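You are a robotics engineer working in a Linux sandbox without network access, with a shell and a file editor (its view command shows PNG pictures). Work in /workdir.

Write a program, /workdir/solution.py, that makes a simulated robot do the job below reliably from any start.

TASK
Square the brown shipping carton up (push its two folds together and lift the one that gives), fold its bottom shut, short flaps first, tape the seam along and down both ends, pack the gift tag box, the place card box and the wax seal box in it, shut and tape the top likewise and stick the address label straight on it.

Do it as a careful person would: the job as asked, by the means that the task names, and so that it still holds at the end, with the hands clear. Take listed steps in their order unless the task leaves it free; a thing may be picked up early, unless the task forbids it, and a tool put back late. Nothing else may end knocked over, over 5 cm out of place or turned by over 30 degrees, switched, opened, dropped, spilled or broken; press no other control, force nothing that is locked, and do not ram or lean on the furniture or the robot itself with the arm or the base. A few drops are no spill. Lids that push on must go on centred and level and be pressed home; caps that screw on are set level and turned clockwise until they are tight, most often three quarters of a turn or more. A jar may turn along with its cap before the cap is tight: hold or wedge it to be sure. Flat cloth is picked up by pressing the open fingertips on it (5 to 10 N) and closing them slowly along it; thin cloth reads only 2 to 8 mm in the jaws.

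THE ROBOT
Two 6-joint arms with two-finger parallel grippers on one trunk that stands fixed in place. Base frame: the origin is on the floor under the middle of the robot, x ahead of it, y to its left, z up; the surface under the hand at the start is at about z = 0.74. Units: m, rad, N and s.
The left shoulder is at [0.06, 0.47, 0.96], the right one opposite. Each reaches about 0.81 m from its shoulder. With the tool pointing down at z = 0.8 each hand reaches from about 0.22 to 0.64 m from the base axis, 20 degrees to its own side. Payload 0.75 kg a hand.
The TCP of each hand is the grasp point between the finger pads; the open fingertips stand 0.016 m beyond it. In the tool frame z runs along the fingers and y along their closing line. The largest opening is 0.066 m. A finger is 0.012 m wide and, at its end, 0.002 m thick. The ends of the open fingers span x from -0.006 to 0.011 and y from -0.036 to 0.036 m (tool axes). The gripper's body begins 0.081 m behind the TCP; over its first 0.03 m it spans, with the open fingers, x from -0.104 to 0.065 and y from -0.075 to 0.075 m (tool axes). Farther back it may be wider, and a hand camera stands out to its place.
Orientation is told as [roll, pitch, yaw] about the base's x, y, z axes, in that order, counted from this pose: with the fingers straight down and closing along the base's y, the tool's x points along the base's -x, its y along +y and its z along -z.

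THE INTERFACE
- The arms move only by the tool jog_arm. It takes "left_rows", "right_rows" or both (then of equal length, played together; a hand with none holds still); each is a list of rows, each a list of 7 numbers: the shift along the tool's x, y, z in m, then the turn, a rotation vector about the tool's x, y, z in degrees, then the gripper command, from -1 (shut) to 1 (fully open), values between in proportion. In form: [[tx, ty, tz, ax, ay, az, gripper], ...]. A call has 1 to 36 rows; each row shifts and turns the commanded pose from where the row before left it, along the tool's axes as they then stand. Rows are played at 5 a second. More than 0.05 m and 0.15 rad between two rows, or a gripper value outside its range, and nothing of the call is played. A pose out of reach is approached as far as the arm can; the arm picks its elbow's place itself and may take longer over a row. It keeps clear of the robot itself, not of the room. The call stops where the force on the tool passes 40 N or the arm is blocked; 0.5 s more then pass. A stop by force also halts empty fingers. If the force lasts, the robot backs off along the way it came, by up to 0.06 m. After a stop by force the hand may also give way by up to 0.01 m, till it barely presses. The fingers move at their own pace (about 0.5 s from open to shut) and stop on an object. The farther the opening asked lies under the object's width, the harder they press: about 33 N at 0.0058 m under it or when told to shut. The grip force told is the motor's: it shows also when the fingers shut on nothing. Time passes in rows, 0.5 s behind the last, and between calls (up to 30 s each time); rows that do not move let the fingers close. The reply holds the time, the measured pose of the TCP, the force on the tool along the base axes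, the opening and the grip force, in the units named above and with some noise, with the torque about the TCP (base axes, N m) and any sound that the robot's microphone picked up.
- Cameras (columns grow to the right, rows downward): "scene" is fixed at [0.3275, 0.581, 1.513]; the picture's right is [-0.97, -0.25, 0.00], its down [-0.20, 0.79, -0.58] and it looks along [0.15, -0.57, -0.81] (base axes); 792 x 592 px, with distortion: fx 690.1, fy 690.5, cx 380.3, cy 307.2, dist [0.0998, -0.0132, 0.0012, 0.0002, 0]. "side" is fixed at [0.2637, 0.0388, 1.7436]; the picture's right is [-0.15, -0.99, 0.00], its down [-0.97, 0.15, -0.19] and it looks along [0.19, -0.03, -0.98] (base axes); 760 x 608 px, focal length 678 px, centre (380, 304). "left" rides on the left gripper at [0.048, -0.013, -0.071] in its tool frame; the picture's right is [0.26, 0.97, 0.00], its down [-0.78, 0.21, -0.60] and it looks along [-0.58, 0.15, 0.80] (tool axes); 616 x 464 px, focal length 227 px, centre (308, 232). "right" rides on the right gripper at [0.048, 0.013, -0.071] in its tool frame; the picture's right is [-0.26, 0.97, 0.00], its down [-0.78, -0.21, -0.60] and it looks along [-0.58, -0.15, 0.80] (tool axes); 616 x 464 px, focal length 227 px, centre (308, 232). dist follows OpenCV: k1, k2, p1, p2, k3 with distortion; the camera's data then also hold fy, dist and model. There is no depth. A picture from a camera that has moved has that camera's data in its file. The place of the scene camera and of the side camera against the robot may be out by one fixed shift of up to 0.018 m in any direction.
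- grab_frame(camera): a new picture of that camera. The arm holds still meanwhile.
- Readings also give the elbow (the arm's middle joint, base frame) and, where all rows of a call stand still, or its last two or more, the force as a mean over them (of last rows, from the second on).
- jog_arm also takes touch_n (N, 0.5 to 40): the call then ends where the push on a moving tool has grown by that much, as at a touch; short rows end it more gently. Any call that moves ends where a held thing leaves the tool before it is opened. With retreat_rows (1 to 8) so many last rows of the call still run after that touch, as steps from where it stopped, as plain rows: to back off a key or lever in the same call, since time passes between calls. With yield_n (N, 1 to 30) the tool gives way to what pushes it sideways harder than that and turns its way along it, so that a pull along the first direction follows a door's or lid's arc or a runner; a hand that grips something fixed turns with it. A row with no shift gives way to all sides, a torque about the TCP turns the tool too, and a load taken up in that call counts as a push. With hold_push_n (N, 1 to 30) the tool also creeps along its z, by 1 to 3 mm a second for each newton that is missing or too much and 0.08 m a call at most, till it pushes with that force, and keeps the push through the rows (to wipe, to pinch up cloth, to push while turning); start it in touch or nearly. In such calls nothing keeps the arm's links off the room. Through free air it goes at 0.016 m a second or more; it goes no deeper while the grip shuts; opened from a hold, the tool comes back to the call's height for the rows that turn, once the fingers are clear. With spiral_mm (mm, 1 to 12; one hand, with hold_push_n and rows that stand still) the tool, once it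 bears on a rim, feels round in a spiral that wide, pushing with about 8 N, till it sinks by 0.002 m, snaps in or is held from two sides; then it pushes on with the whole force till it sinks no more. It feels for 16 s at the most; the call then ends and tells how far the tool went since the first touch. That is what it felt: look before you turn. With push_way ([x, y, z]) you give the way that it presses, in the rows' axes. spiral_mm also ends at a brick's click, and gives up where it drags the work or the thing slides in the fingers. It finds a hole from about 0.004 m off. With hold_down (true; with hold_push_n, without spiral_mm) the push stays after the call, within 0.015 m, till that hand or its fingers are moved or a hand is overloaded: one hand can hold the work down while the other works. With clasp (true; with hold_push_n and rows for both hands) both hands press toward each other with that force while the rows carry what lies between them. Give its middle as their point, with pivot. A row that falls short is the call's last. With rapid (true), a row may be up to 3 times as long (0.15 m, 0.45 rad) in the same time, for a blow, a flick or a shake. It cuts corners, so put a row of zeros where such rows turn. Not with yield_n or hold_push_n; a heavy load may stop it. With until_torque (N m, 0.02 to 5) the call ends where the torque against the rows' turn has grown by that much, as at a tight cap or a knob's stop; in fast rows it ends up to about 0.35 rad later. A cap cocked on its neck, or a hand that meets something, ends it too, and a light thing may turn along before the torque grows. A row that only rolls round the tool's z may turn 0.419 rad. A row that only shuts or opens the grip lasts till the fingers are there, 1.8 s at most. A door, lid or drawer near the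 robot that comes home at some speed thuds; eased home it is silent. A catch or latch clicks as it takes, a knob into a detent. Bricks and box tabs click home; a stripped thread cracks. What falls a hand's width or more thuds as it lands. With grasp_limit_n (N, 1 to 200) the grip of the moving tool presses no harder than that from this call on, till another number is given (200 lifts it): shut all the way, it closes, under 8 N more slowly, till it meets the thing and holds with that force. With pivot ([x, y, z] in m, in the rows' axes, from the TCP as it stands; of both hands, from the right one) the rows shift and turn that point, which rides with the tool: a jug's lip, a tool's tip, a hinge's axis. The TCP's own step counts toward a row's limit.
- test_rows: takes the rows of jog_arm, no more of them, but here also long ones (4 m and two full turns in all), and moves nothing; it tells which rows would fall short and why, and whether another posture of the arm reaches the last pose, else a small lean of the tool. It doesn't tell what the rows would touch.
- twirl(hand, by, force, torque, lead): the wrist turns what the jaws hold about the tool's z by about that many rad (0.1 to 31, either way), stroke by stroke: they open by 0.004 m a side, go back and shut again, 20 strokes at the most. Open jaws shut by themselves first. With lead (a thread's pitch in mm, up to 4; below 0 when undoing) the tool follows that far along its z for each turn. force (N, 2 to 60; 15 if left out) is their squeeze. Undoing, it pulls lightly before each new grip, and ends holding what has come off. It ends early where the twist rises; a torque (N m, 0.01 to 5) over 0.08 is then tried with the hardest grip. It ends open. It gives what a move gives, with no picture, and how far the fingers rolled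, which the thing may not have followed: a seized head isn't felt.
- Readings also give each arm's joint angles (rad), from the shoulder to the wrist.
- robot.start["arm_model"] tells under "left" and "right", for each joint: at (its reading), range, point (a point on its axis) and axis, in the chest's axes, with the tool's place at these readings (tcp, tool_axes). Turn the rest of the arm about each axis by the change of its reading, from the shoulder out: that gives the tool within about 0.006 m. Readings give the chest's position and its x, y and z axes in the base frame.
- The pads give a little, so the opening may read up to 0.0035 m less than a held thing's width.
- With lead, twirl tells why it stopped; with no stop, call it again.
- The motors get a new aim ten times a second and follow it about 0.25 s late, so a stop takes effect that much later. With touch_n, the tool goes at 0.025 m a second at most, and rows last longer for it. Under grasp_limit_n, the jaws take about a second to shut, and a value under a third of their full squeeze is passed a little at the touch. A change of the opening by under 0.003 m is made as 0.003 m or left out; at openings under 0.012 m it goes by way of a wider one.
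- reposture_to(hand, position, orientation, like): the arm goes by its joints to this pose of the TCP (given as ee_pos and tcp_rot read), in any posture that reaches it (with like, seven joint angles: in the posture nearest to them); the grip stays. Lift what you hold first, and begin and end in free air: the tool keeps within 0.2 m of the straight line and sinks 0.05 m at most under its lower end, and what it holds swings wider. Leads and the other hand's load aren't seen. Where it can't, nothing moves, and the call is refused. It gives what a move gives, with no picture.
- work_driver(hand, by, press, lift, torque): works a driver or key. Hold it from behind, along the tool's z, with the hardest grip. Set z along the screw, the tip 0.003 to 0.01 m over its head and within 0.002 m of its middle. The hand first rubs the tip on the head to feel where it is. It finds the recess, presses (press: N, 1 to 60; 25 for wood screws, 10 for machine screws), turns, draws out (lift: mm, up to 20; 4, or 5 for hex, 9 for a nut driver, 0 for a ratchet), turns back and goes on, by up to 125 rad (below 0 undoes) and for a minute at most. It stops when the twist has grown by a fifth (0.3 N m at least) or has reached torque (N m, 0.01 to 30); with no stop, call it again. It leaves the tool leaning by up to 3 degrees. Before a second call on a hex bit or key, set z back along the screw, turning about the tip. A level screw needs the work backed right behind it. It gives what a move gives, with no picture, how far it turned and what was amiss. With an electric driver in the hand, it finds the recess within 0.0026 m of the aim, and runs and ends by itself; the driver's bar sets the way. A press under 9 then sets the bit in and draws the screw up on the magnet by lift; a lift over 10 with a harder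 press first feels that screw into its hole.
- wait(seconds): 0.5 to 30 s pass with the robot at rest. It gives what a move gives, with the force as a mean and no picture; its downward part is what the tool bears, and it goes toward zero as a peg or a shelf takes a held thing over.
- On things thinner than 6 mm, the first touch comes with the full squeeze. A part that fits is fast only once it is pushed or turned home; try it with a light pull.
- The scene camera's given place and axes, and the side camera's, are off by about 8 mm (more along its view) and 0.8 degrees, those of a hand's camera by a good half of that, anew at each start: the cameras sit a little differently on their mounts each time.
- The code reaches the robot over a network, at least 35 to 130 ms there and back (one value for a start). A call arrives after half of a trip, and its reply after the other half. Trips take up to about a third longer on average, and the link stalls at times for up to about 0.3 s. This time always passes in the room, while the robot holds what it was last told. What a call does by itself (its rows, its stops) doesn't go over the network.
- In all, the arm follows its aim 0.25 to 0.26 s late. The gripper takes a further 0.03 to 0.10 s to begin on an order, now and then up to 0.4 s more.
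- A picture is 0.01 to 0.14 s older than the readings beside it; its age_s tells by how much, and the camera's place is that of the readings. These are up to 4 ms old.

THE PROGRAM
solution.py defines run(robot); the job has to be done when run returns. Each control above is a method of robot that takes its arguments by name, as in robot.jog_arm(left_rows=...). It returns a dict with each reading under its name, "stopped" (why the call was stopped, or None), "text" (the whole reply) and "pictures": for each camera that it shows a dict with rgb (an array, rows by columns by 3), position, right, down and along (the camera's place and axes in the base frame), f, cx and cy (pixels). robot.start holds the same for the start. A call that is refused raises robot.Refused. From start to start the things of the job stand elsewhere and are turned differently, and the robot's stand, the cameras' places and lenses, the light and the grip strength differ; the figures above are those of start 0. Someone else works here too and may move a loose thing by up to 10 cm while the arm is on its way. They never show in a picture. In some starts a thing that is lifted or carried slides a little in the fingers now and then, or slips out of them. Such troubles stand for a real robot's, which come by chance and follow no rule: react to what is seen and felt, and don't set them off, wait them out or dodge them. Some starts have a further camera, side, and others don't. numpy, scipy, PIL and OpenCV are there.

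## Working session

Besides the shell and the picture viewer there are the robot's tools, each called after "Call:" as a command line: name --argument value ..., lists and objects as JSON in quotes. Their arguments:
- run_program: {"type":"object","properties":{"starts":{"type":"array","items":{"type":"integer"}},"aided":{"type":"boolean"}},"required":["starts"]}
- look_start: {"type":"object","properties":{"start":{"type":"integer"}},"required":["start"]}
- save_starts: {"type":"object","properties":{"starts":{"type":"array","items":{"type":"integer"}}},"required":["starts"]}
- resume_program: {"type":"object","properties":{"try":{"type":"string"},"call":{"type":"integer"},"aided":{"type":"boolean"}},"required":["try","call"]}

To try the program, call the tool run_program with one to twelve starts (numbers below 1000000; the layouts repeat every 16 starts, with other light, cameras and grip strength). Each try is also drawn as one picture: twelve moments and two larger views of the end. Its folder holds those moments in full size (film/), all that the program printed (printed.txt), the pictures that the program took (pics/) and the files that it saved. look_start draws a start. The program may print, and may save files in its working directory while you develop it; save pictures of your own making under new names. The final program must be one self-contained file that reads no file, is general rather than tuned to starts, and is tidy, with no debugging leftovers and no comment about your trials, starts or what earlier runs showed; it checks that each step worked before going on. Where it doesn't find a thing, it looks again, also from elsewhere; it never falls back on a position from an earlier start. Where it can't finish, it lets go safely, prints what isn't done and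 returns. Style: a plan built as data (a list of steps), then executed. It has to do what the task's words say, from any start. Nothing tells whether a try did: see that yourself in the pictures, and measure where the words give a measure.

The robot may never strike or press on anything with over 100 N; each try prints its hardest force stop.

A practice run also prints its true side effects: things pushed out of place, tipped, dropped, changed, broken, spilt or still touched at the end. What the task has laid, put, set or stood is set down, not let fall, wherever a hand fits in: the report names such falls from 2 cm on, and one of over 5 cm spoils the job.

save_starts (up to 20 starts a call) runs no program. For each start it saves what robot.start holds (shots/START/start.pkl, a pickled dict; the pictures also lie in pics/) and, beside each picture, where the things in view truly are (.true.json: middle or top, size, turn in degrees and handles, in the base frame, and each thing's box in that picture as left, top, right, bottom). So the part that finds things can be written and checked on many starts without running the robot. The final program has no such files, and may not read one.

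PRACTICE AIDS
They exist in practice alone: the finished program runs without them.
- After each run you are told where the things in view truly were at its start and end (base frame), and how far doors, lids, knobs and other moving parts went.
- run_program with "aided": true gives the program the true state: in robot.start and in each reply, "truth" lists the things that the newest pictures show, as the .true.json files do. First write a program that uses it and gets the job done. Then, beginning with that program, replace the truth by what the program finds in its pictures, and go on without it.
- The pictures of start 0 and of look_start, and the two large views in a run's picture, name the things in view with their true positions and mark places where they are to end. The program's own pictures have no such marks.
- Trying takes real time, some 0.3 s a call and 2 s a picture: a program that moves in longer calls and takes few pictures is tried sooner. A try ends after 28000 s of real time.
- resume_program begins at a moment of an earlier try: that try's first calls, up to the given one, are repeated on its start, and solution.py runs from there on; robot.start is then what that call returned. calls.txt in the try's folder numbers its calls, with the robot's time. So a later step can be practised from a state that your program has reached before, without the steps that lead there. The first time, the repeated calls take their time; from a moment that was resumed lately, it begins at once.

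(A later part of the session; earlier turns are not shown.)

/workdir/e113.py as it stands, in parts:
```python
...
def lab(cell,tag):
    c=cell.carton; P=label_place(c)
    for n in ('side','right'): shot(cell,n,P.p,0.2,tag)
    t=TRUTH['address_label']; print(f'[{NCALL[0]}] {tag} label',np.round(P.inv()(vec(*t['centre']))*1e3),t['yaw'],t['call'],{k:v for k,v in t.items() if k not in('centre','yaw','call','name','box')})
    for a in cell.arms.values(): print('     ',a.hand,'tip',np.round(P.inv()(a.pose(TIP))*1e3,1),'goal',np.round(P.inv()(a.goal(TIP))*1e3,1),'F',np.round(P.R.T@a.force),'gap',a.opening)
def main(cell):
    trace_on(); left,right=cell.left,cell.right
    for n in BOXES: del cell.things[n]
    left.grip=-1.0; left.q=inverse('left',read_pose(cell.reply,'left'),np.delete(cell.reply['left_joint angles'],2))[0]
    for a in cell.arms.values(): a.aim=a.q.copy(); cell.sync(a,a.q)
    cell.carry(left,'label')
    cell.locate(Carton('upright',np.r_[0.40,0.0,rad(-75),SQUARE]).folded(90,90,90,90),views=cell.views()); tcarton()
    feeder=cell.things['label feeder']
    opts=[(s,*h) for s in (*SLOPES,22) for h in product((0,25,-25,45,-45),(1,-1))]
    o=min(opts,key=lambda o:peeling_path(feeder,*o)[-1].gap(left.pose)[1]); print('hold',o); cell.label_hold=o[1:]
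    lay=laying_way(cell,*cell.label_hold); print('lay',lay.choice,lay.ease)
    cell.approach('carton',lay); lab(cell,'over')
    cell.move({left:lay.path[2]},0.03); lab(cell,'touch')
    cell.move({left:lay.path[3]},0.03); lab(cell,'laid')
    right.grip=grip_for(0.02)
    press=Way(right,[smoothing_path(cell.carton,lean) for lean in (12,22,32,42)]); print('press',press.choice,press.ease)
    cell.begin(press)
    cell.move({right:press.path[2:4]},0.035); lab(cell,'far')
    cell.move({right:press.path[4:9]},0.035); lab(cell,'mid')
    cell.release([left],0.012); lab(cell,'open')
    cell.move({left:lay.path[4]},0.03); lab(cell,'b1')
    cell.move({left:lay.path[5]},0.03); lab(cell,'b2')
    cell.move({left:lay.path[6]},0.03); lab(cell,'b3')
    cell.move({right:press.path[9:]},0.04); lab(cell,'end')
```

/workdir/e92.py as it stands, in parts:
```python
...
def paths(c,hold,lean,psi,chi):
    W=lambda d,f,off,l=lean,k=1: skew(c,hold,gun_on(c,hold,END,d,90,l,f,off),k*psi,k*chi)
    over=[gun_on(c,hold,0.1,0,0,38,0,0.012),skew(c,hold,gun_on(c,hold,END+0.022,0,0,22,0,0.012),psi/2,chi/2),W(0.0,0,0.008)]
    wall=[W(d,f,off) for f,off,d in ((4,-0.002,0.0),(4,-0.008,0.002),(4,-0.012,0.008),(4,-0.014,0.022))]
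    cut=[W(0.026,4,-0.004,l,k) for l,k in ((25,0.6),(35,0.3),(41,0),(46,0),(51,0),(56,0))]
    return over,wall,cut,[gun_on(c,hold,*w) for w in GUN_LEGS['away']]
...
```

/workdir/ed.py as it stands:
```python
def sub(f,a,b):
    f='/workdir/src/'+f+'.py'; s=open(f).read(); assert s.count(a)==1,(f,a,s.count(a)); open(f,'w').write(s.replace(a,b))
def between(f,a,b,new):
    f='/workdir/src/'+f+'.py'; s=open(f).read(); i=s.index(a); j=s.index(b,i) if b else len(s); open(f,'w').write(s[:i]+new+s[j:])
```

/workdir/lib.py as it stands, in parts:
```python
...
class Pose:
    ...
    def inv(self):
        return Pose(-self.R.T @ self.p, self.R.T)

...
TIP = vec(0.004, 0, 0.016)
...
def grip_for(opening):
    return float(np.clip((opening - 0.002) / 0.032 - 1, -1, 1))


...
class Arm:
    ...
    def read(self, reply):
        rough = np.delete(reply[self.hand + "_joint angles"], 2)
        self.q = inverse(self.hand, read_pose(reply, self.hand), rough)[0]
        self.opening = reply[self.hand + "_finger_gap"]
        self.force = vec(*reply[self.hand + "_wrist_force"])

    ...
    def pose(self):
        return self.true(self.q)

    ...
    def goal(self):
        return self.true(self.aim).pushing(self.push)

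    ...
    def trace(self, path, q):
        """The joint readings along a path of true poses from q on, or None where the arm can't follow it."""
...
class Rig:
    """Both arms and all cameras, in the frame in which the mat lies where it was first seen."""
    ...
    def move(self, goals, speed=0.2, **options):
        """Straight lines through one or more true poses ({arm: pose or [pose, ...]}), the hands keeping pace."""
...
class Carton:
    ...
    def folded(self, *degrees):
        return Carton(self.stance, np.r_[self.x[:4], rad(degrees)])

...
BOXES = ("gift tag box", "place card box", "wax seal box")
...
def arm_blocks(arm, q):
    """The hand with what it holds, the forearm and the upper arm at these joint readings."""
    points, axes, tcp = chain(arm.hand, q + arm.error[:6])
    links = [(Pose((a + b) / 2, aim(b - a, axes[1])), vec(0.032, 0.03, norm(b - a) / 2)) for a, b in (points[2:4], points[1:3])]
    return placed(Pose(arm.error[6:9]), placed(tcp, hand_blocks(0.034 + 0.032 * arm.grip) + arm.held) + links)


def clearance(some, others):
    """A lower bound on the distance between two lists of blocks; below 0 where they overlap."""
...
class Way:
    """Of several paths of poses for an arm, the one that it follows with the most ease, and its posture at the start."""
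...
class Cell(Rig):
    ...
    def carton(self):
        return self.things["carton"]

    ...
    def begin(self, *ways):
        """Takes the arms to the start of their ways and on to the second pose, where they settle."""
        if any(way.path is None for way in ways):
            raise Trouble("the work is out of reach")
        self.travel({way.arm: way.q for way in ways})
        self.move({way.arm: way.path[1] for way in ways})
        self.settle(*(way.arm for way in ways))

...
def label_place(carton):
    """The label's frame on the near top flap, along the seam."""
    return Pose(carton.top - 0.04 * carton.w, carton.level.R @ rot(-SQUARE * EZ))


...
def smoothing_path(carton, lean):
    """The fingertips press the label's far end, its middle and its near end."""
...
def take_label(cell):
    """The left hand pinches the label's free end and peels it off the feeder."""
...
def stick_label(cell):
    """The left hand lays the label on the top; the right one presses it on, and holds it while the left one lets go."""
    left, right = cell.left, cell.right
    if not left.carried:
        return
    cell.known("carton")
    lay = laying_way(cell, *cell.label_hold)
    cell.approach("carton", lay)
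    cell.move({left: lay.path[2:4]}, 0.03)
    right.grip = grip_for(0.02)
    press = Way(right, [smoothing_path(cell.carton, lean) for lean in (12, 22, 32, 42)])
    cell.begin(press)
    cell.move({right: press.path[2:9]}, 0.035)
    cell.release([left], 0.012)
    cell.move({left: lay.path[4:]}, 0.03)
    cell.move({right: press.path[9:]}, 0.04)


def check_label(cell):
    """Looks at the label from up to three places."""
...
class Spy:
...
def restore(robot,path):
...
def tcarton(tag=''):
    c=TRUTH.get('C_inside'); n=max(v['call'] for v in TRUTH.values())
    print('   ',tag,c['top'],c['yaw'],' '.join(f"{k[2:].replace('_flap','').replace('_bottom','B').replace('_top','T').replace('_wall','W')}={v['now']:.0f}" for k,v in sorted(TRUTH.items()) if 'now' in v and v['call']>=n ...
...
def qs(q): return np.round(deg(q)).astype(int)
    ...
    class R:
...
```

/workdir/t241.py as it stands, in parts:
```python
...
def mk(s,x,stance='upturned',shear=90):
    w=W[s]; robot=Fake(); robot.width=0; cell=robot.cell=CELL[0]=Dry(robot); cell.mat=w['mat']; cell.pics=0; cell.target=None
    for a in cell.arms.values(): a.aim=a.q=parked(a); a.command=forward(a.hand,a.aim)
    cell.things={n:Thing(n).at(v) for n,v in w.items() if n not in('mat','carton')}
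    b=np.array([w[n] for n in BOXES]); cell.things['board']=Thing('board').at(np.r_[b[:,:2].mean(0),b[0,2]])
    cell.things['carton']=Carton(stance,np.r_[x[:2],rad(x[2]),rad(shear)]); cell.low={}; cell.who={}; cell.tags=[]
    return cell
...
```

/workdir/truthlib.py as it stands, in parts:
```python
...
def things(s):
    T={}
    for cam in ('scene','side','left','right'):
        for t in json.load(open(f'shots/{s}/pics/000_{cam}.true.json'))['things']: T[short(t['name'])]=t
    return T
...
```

View /workdir/shots.png

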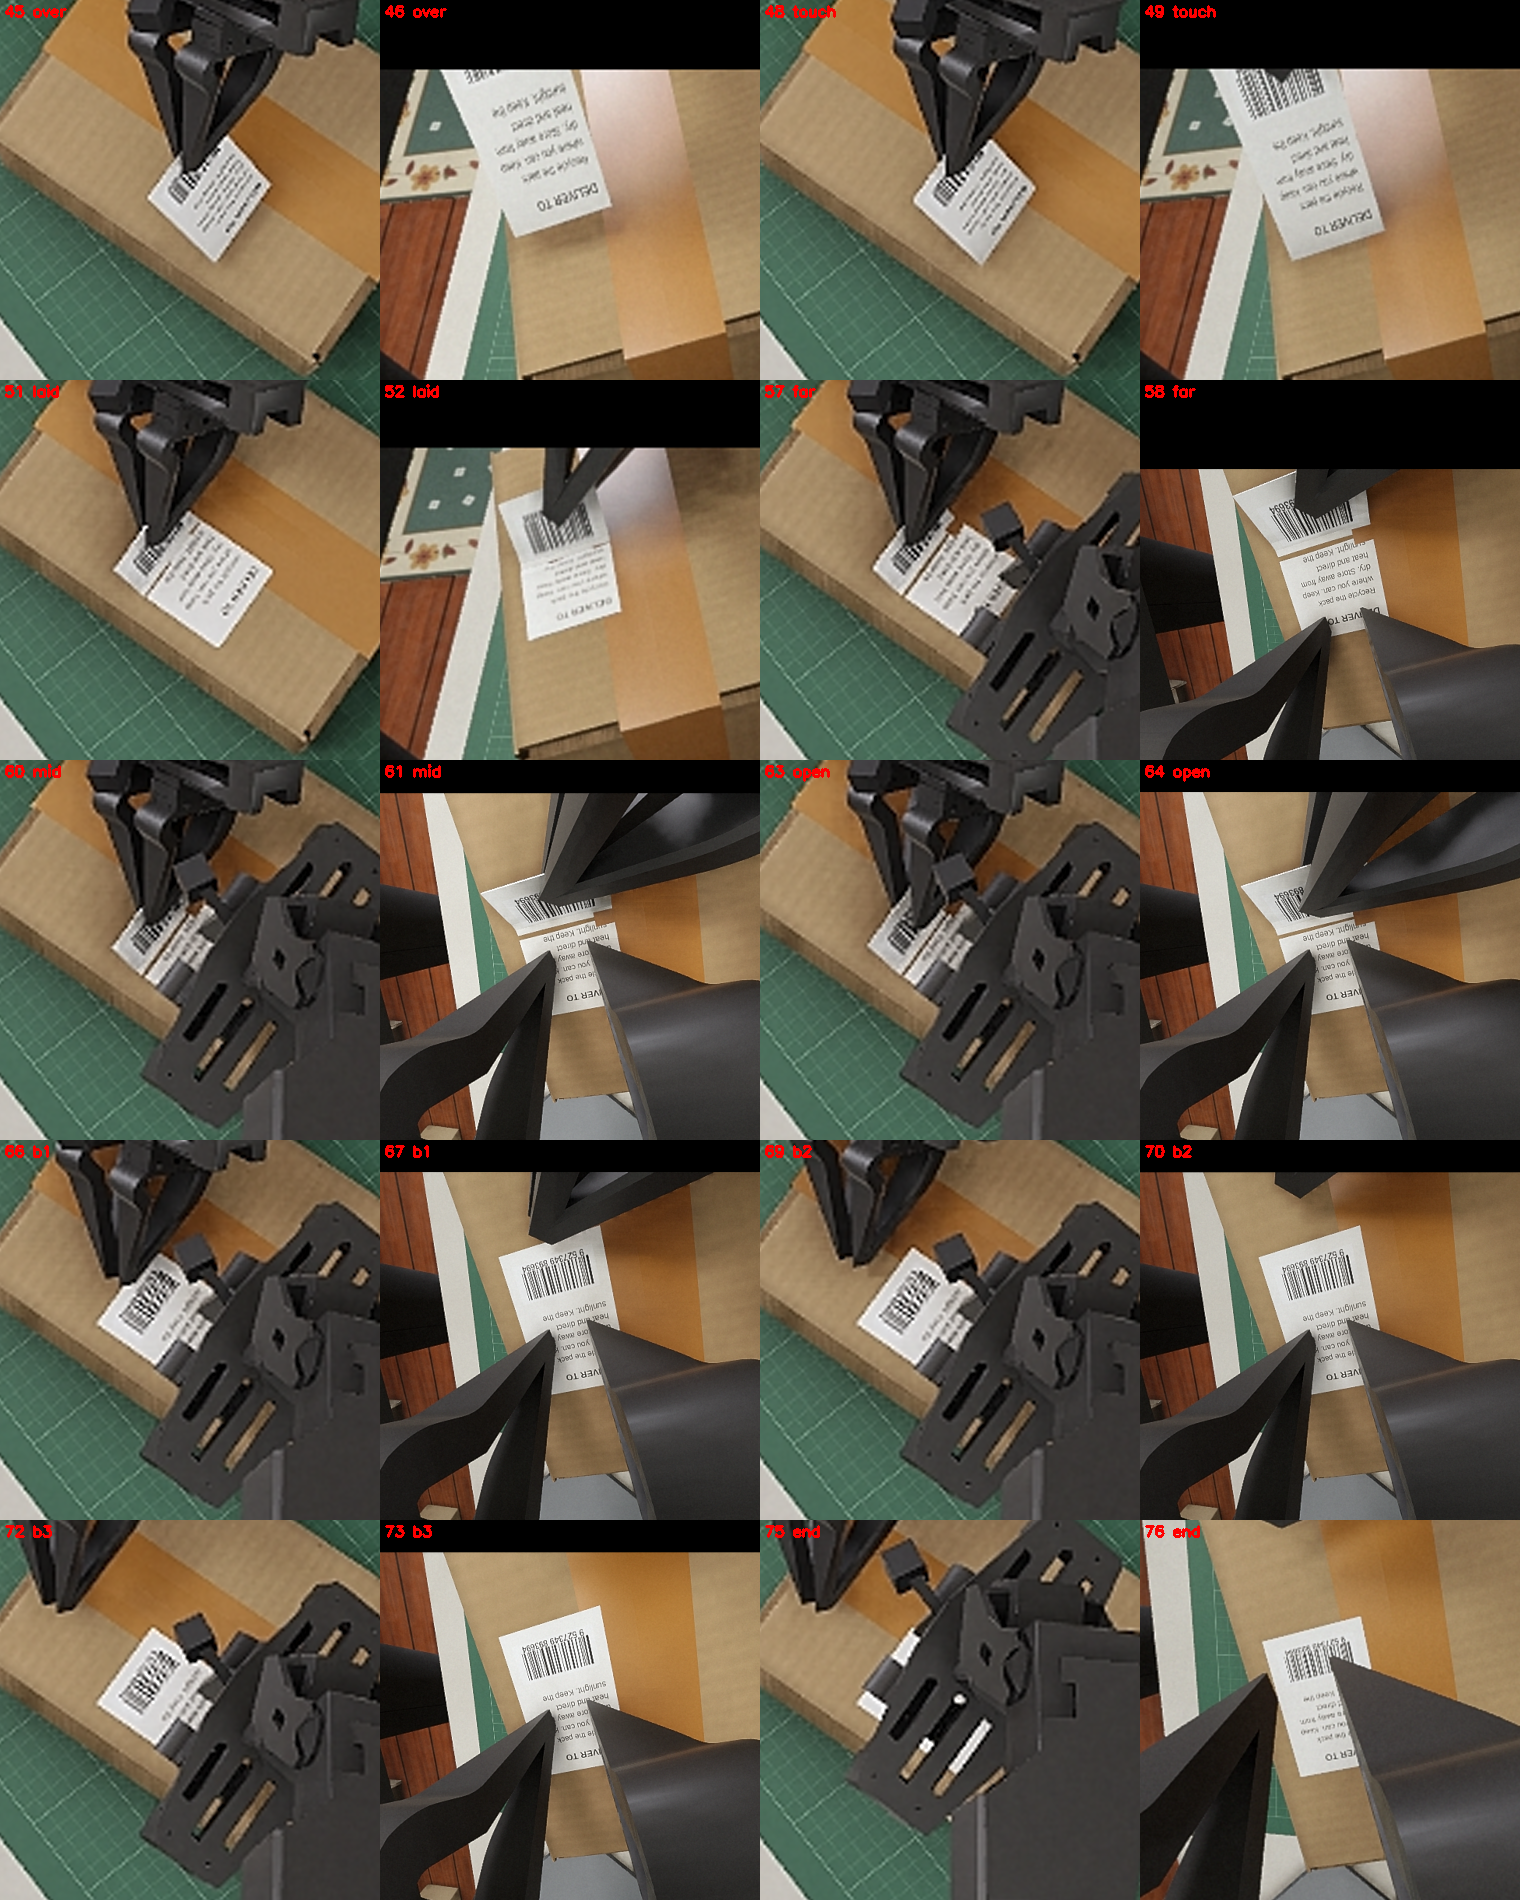

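```bash
cd /workdir; cat runs/114_start244/calls.txt | tail -48 | head -48 | grep -v grab | tr '\n' ';'; echo; cat > t244.py <<'E'
from lib import *
import json
L={e['n']:e for e in pickle.load(open('runs/114_start244/log.pkl','rb'))}
cell=restore(None,(114,52,244)); left,right=cell.left,cell.right
print(json.load(open('runs/111_start244/pics/557_left.json')), L[42]['cams'].keys(), [ (n,L[n]['cams']['left']['position'],L[n]['cams']['left']['along']) for n in L if 'left' in L[n]['cams']])
print(json.load(open('runs/111_start244/pics/558_right.json')), [ (n,L[n]['cams']['right']['position']) for n in L if 'right' in L[n]['cams']][:3])
right.grip=grip_for(0.02); LB=arm_blocks(left,left.aim)
for lean in (12,22,32,42):
    w=Way(right,[smoothing_path(cell.carton,lean)]); T=right.trace(w.path,w.q)
    print(lean,round(w.ease,3),qs(w.q),[round(1e3*clearance(LB,arm_blocks(right,q))) for q in T])
    B=arm_blocks(right,T[8]); M=np.array([[clearance([a],[b]) for b in B] for a in LB]); print('   ',np.unravel_index(M.argmin(),M.shape))
E
python3 t244.py
```

```text
523 806.5 s reposture_to;524 807.3 s reposture_to;529 814.4 s jog_arm;530 815.7 s jog_arm;531 816.6 s jog_arm;538 821.0 s jog_arm;541 824.0 s jog_arm;544 827.4 s jog_arm;545 828.4 s jog_arm;546 829.3 s jog_arm;547 830.7 s jog_arm;550 834.2 s jog_arm;553 837.0 s jog_arm;556 839.0 s jog_arm;559 840.8 s jog_arm;562 843.2 s jog_arm;565 849.8 s jog_arm;
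{'position': [0.399, 0.057, 0.9849], 'right': [-0.4011, 0.8456, -0.3523], 'down': [0.9139, 0.343, -0.2172], 'along': [-0.0628, -0.4091, -0.9103], 'f': 226.9, 'cx': 308.0, 'cy': 232.0, 'age_s': 0.022} dict_keys(['side']) [(36, array([0.2563, 0.4582, 0.9986]), array([ 0.2667, -0.2015, -0.9425])), (43, array([0.4004, 0.0568, 0.9845]), array([-0.0634, -0.4074, -0.911 ]))]
{'position': [0.5104, -0.2153, 1.0217], 'right': [0.9725, 0.1083, -0.206], 'down': [0.0593, -0.9713, -0.2306], 'along': [-0.225, 0.212, -0.951], 'f': 226.9, 'cx': 308.0, 'cy': 232.0, 'age_s': 0.03} [(37, array([ 0.5103, -0.2148,  1.0218])), (44, array([ 0.5099, -0.2147,  1.0235])), (46, array([ 0.5099, -0.2147,  1.0238]))]
12 0.213 [ 48  39  59  11  76 121] [25, 5, -2, -2, -2, 5, -18, -22, -22, -22, -18, -8, -28, -40, -40, -40, -28, -6]
    (np.int64(8), np.int64(8))
22 0.293 [ 45  35  68  22  67 113] [29, 21, 14, 14, 14, 21, -2, -7, -7, -7, -2, 7, -16, -31, -31, -31, -16, -6]
    (np.int64(8), np.int64(8))
32 0.295 [ 42  33  75  34  61 103] [35, 32, 27, 27, 27, 32, 12, 7, 7, 7, 12, 13, -6, -17, -17, -17, -6, -6]
    (np.int64(8), np.int64(8))
42 0.297 [39 33 81 48 58 90] [43, 31, 31, 31, 31, 31, 12, 14, 14, 14, 12, 14, -4, -9, -9, -9, -4, -4]
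    (np.int64(0), np.int64(4))
```

```bash
cd /workdir; python3 - <<'E'
s=open('e113.py').read()
a=s.index("    lay=laying_way")
s=s[:a]+'''    g=Rig.move
    def mv(s,goals,*a,**k):
        g(s,goals,*a,**k); P=label_place(cell.carton)
        print(f'[{NCALL[0]}]',' | '.join(f'{a.hand[0]} {np.round(P.inv()(a.pose(TIP))*1e3,1)} g{np.round(P.inv()(a.goal(TIP))*1e3,1)} F{np.round(P.R.T@a.force)}' for a in cell.arms.values()),'room',round(1e3*clearance(arm_blocks(left,left.q),arm_blocks(right,right.q))))
    Rig.move=mv
    stick_label(cell); lab(cell,'end'); tcarton(); print(TRUTH['C'])
'''
open('e115.py','w').write(s)
from ed import *
E
./mk e115.py
```

```text
(no output)
```

Call:
resume_program --try "runs/111_start244" --call 522 --aided true

```text
start 244: the program ran to its end; ended at 843 s after 23 calls; force stops 0; side effects: none; picture: runs/115_start244/film.png
truly, at the start (base frame, m): brown shipping carton middle [0.412, 0.145, 0.742], turned -94.0 degrees; gift tag box middle [0.369, -0.226, 0.764], turned -39.0 degrees; brown shipping carton inside top [0.372, 0.148, 0.818], turned -94.0 degrees; place card box middle [0.475, -0.326, 0.763], turned -39.0 degrees; wax seal box middle [0.371, -0.338, 0.766], turned -39.0 degrees; address label middle [0.302, 0.427, 0.815], turned -94.0 degrees; brown shipping carton left bottom flap middle [0.334, 0.181, 0.748], turned to 0.0 degrees (shut 90.0, open 0.0); brown shipping carton front bottom flap middle [0.328, 0.151, 0.742], turned to 0.0 degrees (shut 90.0, open 0.0); brown shipping carton left wall middle [0.414, 0.175, 0.748], turned to 2.0 degrees (shut 90.0, open 0.0); brown shipping carton back bottom flap middle [0.318, 0.001, 0.751], turned to 0.0 degrees (shut 90.0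, open 0.0); brown shipping carton back wall middle [0.402, -0.004, 0.751], turned to 178.0 degrees (shut 90.0, open 0.0); brown shipping carton left top flap middle [0.494, 0.17, 0.748], turned to 0.0 degrees (shut 90.0, open 0.0); brown shipping carton front top flap middle [0.496, 0.14, 0.742], turned to 0.0 degrees (shut 90.0, open 0.0); label feeder middle [0.347, 0.424, 0.777], turned -94.0 degrees; brown shipping carton back top flap middle [0.486, -0.01, 0.751], turned to 0.0 degrees (shut 90.0, open 0.0); order board middle [0.408, -0.297, 0.744], turned -39.0 degrees
truly, at the end (base frame, m): brown shipping carton middle [0.496, 0.051, 0.787], turned -74.0 degrees; address label middle [0.385, 0.017, 0.835], turned -164.0 degrees; brown shipping carton left top flap middle [0.404, 0.096, 0.829], turned to 89.9 degrees (shut 90.0, open 0.0); brown shipping carton back top flap middle [0.385, 0.019, 0.833], turned to 90.2 degrees (shut 90.0, open 0.0); brown shipping carton left wall middle [0.393, 0.132, 0.787], turned to 89.9 degrees (shut 90.0, open 0.0); brown shipping carton front top flap middle [0.46, 0.04, 0.833], turned to 90.2 degrees (shut 90.0, open 0.0); brown shipping carton right top flap middle [0.441, -0.036, 0.829], turned to 89.9 degrees (shut 90.0, open 0.0); brown shipping carton back wall middle [0.349, 0.009, 0.787], turned to 90.1 degrees (shut 90.0, open 0.0); label feeder middle [0.347, 0.424, 0.777], turned -94.0 degrees; order board middle [0.408, -0.297, 0.744], turned -39.0 degrees; red tape gun middle [0.519, 0.448, 0.769], turned -89.0 degrees; carton leaflet middle [0.809, 0.103, 0.873], turned -86.0 degrees
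truly, parts that move: brown shipping carton left bottom flap turns from 90 (shut) to 0 (open) degrees: 0 at the start, 0 to 0 on the way, 0 at the end; brown shipping carton front bottom flap turns from 90 (shut) to 0 (open) degrees: 0 at the start, 0 to 0 on the way, 0 at the end; brown shipping carton left wall turns from 90 (shut) to 0 (open) degrees: 2 at the start, 2 to 89.9 on the way, 89.9 at the end; brown shipping carton back bottom flap turns from 90 (shut) to 0 (open) degrees: 0 at the start, 0 to 0 on the way, 0 at the end; brown shipping carton back wall turns from 90 (shut) to 0 (open) degrees: 178 at the start, 90.1 to 178 on the way, 90.1 at the end; brown shipping carton left top flap turns from 90 (shut) to 0 (open) degrees: 0 at the start, 0 to 89.9 on the way, 89.9 at the end; brown shipping carton front top flap turns from 90 (shut) to 0 (open) degrees: 0 at the start, 0 to 90.3 on the way, 90.2 at the end; brown shipping carton back top flap turns from 90 (shut) to 0 (open) degrees: 0 at the start, 0 to 90.3 on the way, 90.2 at the end
```

```bash
cd /workdir; cat runs/115_start244/out.txt
```

```text
[37]   spot upright [0.4113 0.0244] [-73.9  90.2  90.1  90.   90.   90. ] s=0.64 d=[11. 24.]
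     [0.372, 0.148, 0.818] -94.0 backT=90 backW=90 frontT=90 leftT=90 leftW=90 rightT=90 rightW=90
hold (27, 45, 1)
[39] l [ 0.7  4.4 74.5] g[ 0.   2.7 71.2] F[-2.  2.  3.] | r [-38.1 212.7  95.6] g[-37.9 213.1  94.1] F[-7.  1. -1.] room 131
[44]   spot upright [0.4112 0.0244] [-74.2  90.3  90.   89.9  89.9  90. ] s=0.64 d=[-0.  0.]
[45] l [  0.6 -22.2  11.7] g[ -0.  -24.4   9. ] F[-9. 13. -0.] | r [-39.3 212.9  96.5] g[-38.8 213.2  94.1] F[-6.  0. -2.] room 165
[47] l [  0.6 -22.5  11.7] g[ -0.  -24.4   9. ] F[-5.  8. -1.] | r [-1.4 27.7 14.6] g[-0.  28.  13.9] F[-0.  0.  3.] room 18
[49] l [  0.3 -22.9  11.5] g[ -0.  -24.4   9. ] F[-5.  6. -2.] | r [1.1 2.9 2.8] g[-0.   3.   1.9] F[ 2.  2. 16.] room -9
[51] l [ -0.3 -81.6  37. ] g[  0. -80.  40.] F[-7.  8. -5.] | r [1.  2.5 2.8] g[-0.   3.   1.9] F[ 1.  1. 14.] room 39
[52] l [  0.2 -82.2  37.8] g[  0. -80.  40.] F[-5.  6. -3.] | r [ -0.7 -25.2  66.2] g[  0.  -26.   66.9] F[-2. -2. -5.] room 26
[54] end label [-13.   0.   0.] -164.0 54 {'size': [0.05, 0.076, 0.0], 'tilt': 0, 'foot_top_z': [0.835, 0.836]}
      left tip [  0.2 -82.2  37.8] goal [  0. -80.  40.] F [-5.  6. -3.] gap 0.0101
      right tip [ -0.7 -25.2  66.2] goal [  0.  -26.   66.9] F [-2. -2. -5.] gap 0.0186
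     [0.372, 0.148, 0.818] -94.0 backT=90 backW=90 frontT=90 leftT=90 leftW=90 rightT=90 rightW=90
{'name': 'brown shipping carton', 'centre': [0.496, 0.051, 0.787], 'size': [0.21, 0.091, 0.004], 'yaw': -74.0, 'tilt': 90, 'foot_top_z': [0.742, 0.833], 'call': 54}
```

```bash
cd /workdir; tail -16 runs/115_start244/calls.txt | tr '\n' ';'; echo; python3 - <<'E'
import glob,re
for d in sorted(glob.glob('runs/111_start*')):
    L=[l.split() for l in open(d+'/calls.txt') if re.match(r'\d+ [\d.]+ s',l)]
    T=[(float(l[1]),l[3]) for l in L]
    # last run of >=9 jog calls
    runs=[];cur=[]
    for k,(t,n) in enumerate(T):
        if n!='grab_frame': cur.append(round(t-T[k-1][0],1))
        else:
            if len(cur)>=8: runs.append(cur)
            cur=[]
    print(d[-3:],runs[-1])
E
```

```text
530 815.7 s jog_arm;531 816.5 s jog_arm;532 816.6 s grab_frame;533 816.8 s grab_frame;534 817.1 s grab_frame;535 817.2 s grab_frame;536 822.1 s jog_arm;537 824.6 s jog_arm;538 825.8 s jog_arm;539 826.6 s jog_arm;540 830.5 s jog_arm;541 832.6 s jog_arm;542 836.1 s jog_arm;543 842.1 s jog_arm;544 842.3 s grab_frame;545 842.5 s grab_frame;
235 [4.2, 2.5, 1.0, 0.9, 3.9, 1.6, 3.2, 6.1, 8.8]
236 [5.1, 2.4, 1.0, 0.8, 3.8, 1.8, 3.2, 6.0, 7.1]
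237 [3.0, 2.4, 1.0, 0.8, 3.8, 1.4, 3.2, 6.0, 5.9]
238 [2.6, 2.6, 1.0, 0.8, 3.7, 1.8, 3.2, 6.0, 8.1]
239 [4.2, 2.5, 1.0, 0.7, 3.8, 1.4, 3.2, 6.0, 6.9]
240 [2.7, 2.5, 1.0, 0.8, 3.9, 1.4, 3.2, 6.1, 5.5]
241 [2.0, 1.4, 2.5, 0.8, 1.8, 1.3, 1.5, 1.1, 2.4]
242 [2.6, 2.4, 1.0, 0.7, 3.8, 1.4, 3.1, 6.0, 5.9]
243 [4.3, 3.9, 0.9, 0.8, 3.8, 1.4, 3.2, 6.0, 5.6]
244 [5.0, 2.7, 1.1, 0.8, 3.9, 2.2, 3.3, 6.1, 7.1]
245 [2.6, 2.6, 1.0, 0.8, 3.8, 1.3, 3.2, 6.0, 6.1, 1.1, 2.7]
247 [2.6, 2.4, 1.0, 0.7, 3.8, 1.4, 3.1, 6.0, 5.4]
```

```bash
cd /workdir; python3 - <<'E'
from ed import *
sub('m_label','''    press = Way(right, [smoothing_path(cell.carton, lean) for lean in (12, 22, 32, 42)])
    cell.begin(press)
    cell.move({right: press.path[2:9]}, 0.035)''','''    paths = [smoothing_path(cell.carton, lean) for lean in (12, 22, 32, 42)]
    press = Way(right, [path[:9] for path in paths], arm_blocks(left, left.aim))
    cell.begin(press)
    cell.move({right: press.path[2:]}, 0.035)''')
sub('m_label','''    cell.move({right: press.path[9:]}, 0.04)''','''    cell.move({right: paths[press.choice][9:]}, 0.04)''')
E
cat src/[a-y]_*.py src/z_dev.py > lib.py; cat > t244b.py <<'E'
from t241 import *
g=lib.Way
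class Wy(g):
    def __init__(s,arm,paths,*a,**k):
        super().__init__(arm,paths,*a,**k)
        if arm.hand=='right': s0=g(arm,paths); OUT.append(f'press {s0.choice}->{s.choice} {s.ease:.2f}')
lib.Way=Wy
def one(a):
    global OUT
    s,x=a; OUT=[]
    cell=mk(s,np.array(x),'upright'); cell.things['carton']=cell.carton.folded(90,90,90,90)
    for n in BOXES: del cell.things[n]
    try:
        lib.take_label(cell); cell.low={}; stick_label(cell); check_label(cell)
    except Trouble as e: OUT.append('FAIL '+str(e))
    return s,x,cell.label_hold,OUT,round(cell.low['arms']),round(cell.low['lim']),round(cell.low['q3r'])
if __name__=='__main__':
    from multiprocessing import Pool
    with Pool(2) as p:
        for r in p.imap(one,[(4,(0.411,0.024,-74)),(1,(0.47,0.05,-70)),(0,(0.42,0.04,-75)),(6,(0.40,0.0,-80)),(8,(0.42,-0.015,-80)),(9,(0.44,0.06,-70)),(10,(0.38,0.0,-70)),(11,(0.45,0.04,-70)),(12,(0.43,0.02,-75)),(13,(0.41,0.06,-65)),(14,(0.43,0.0,-75)),(15,(0.42,0.03,-75))]): print(r,flush=True)
E
time python3 t244b.py; cat src/[a-y]_*.py > solution.py; python3 -m pyflakes solution.py 2>&1 | head; awk 'length>140' solution.py | head; rm -rf bak/src_116; cp -r src bak/src_116; cp solution.py bak/solution_116.py
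```

```text
(4, (0.411, 0.024, -74), (25, 1), ['press 0->0 0.29'], 8, 20, 45)
(1, (0.47, 0.05, -70), (0, 1), ['press 3->3 0.25'], 17, 14, 46)
(0, (0.42, 0.04, -75), (0, -1), ['press 0->0 0.28'], 13, 15, 29)
(6, (0.4, 0.0, -80), (45, 1), ['press 0->3 0.26'], 9, 15, 86)
(8, (0.42, -0.015, -80), (25, 1), ['press 0->0 0.29'], 8, 25, 58)
(9, (0.44, 0.06, -70), (0, -1), ['press 2->2 0.26'], 16, 16, 43)
(10, (0.38, 0.0, -70), (0, -1), ['press 0->0 0.29'], 13, 26, 63)
(11, (0.45, 0.04, -70), (0, -1), ['press 1->1 0.27'], 15, 15, 34)
(12, (0.43, 0.02, -75), (45, 1), ['press 0->3 0.26'], 9, 15, 72)
(13, (0.41, 0.06, -65), (0, -1), ['press 1->1 0.27'], 15, 17, 39)
(14, (0.43, 0.0, -75), (0, 1), ['press 0->0 0.29'], 13, 23, 49)
(15, (0.42, 0.03, -75), (-25, -1), ['press 0->0 0.29'], 8, 15, 37)
python3.13: No module named pyflakes
real	0m7.634s
user	0m14.160s
sys	0m0.147s
```

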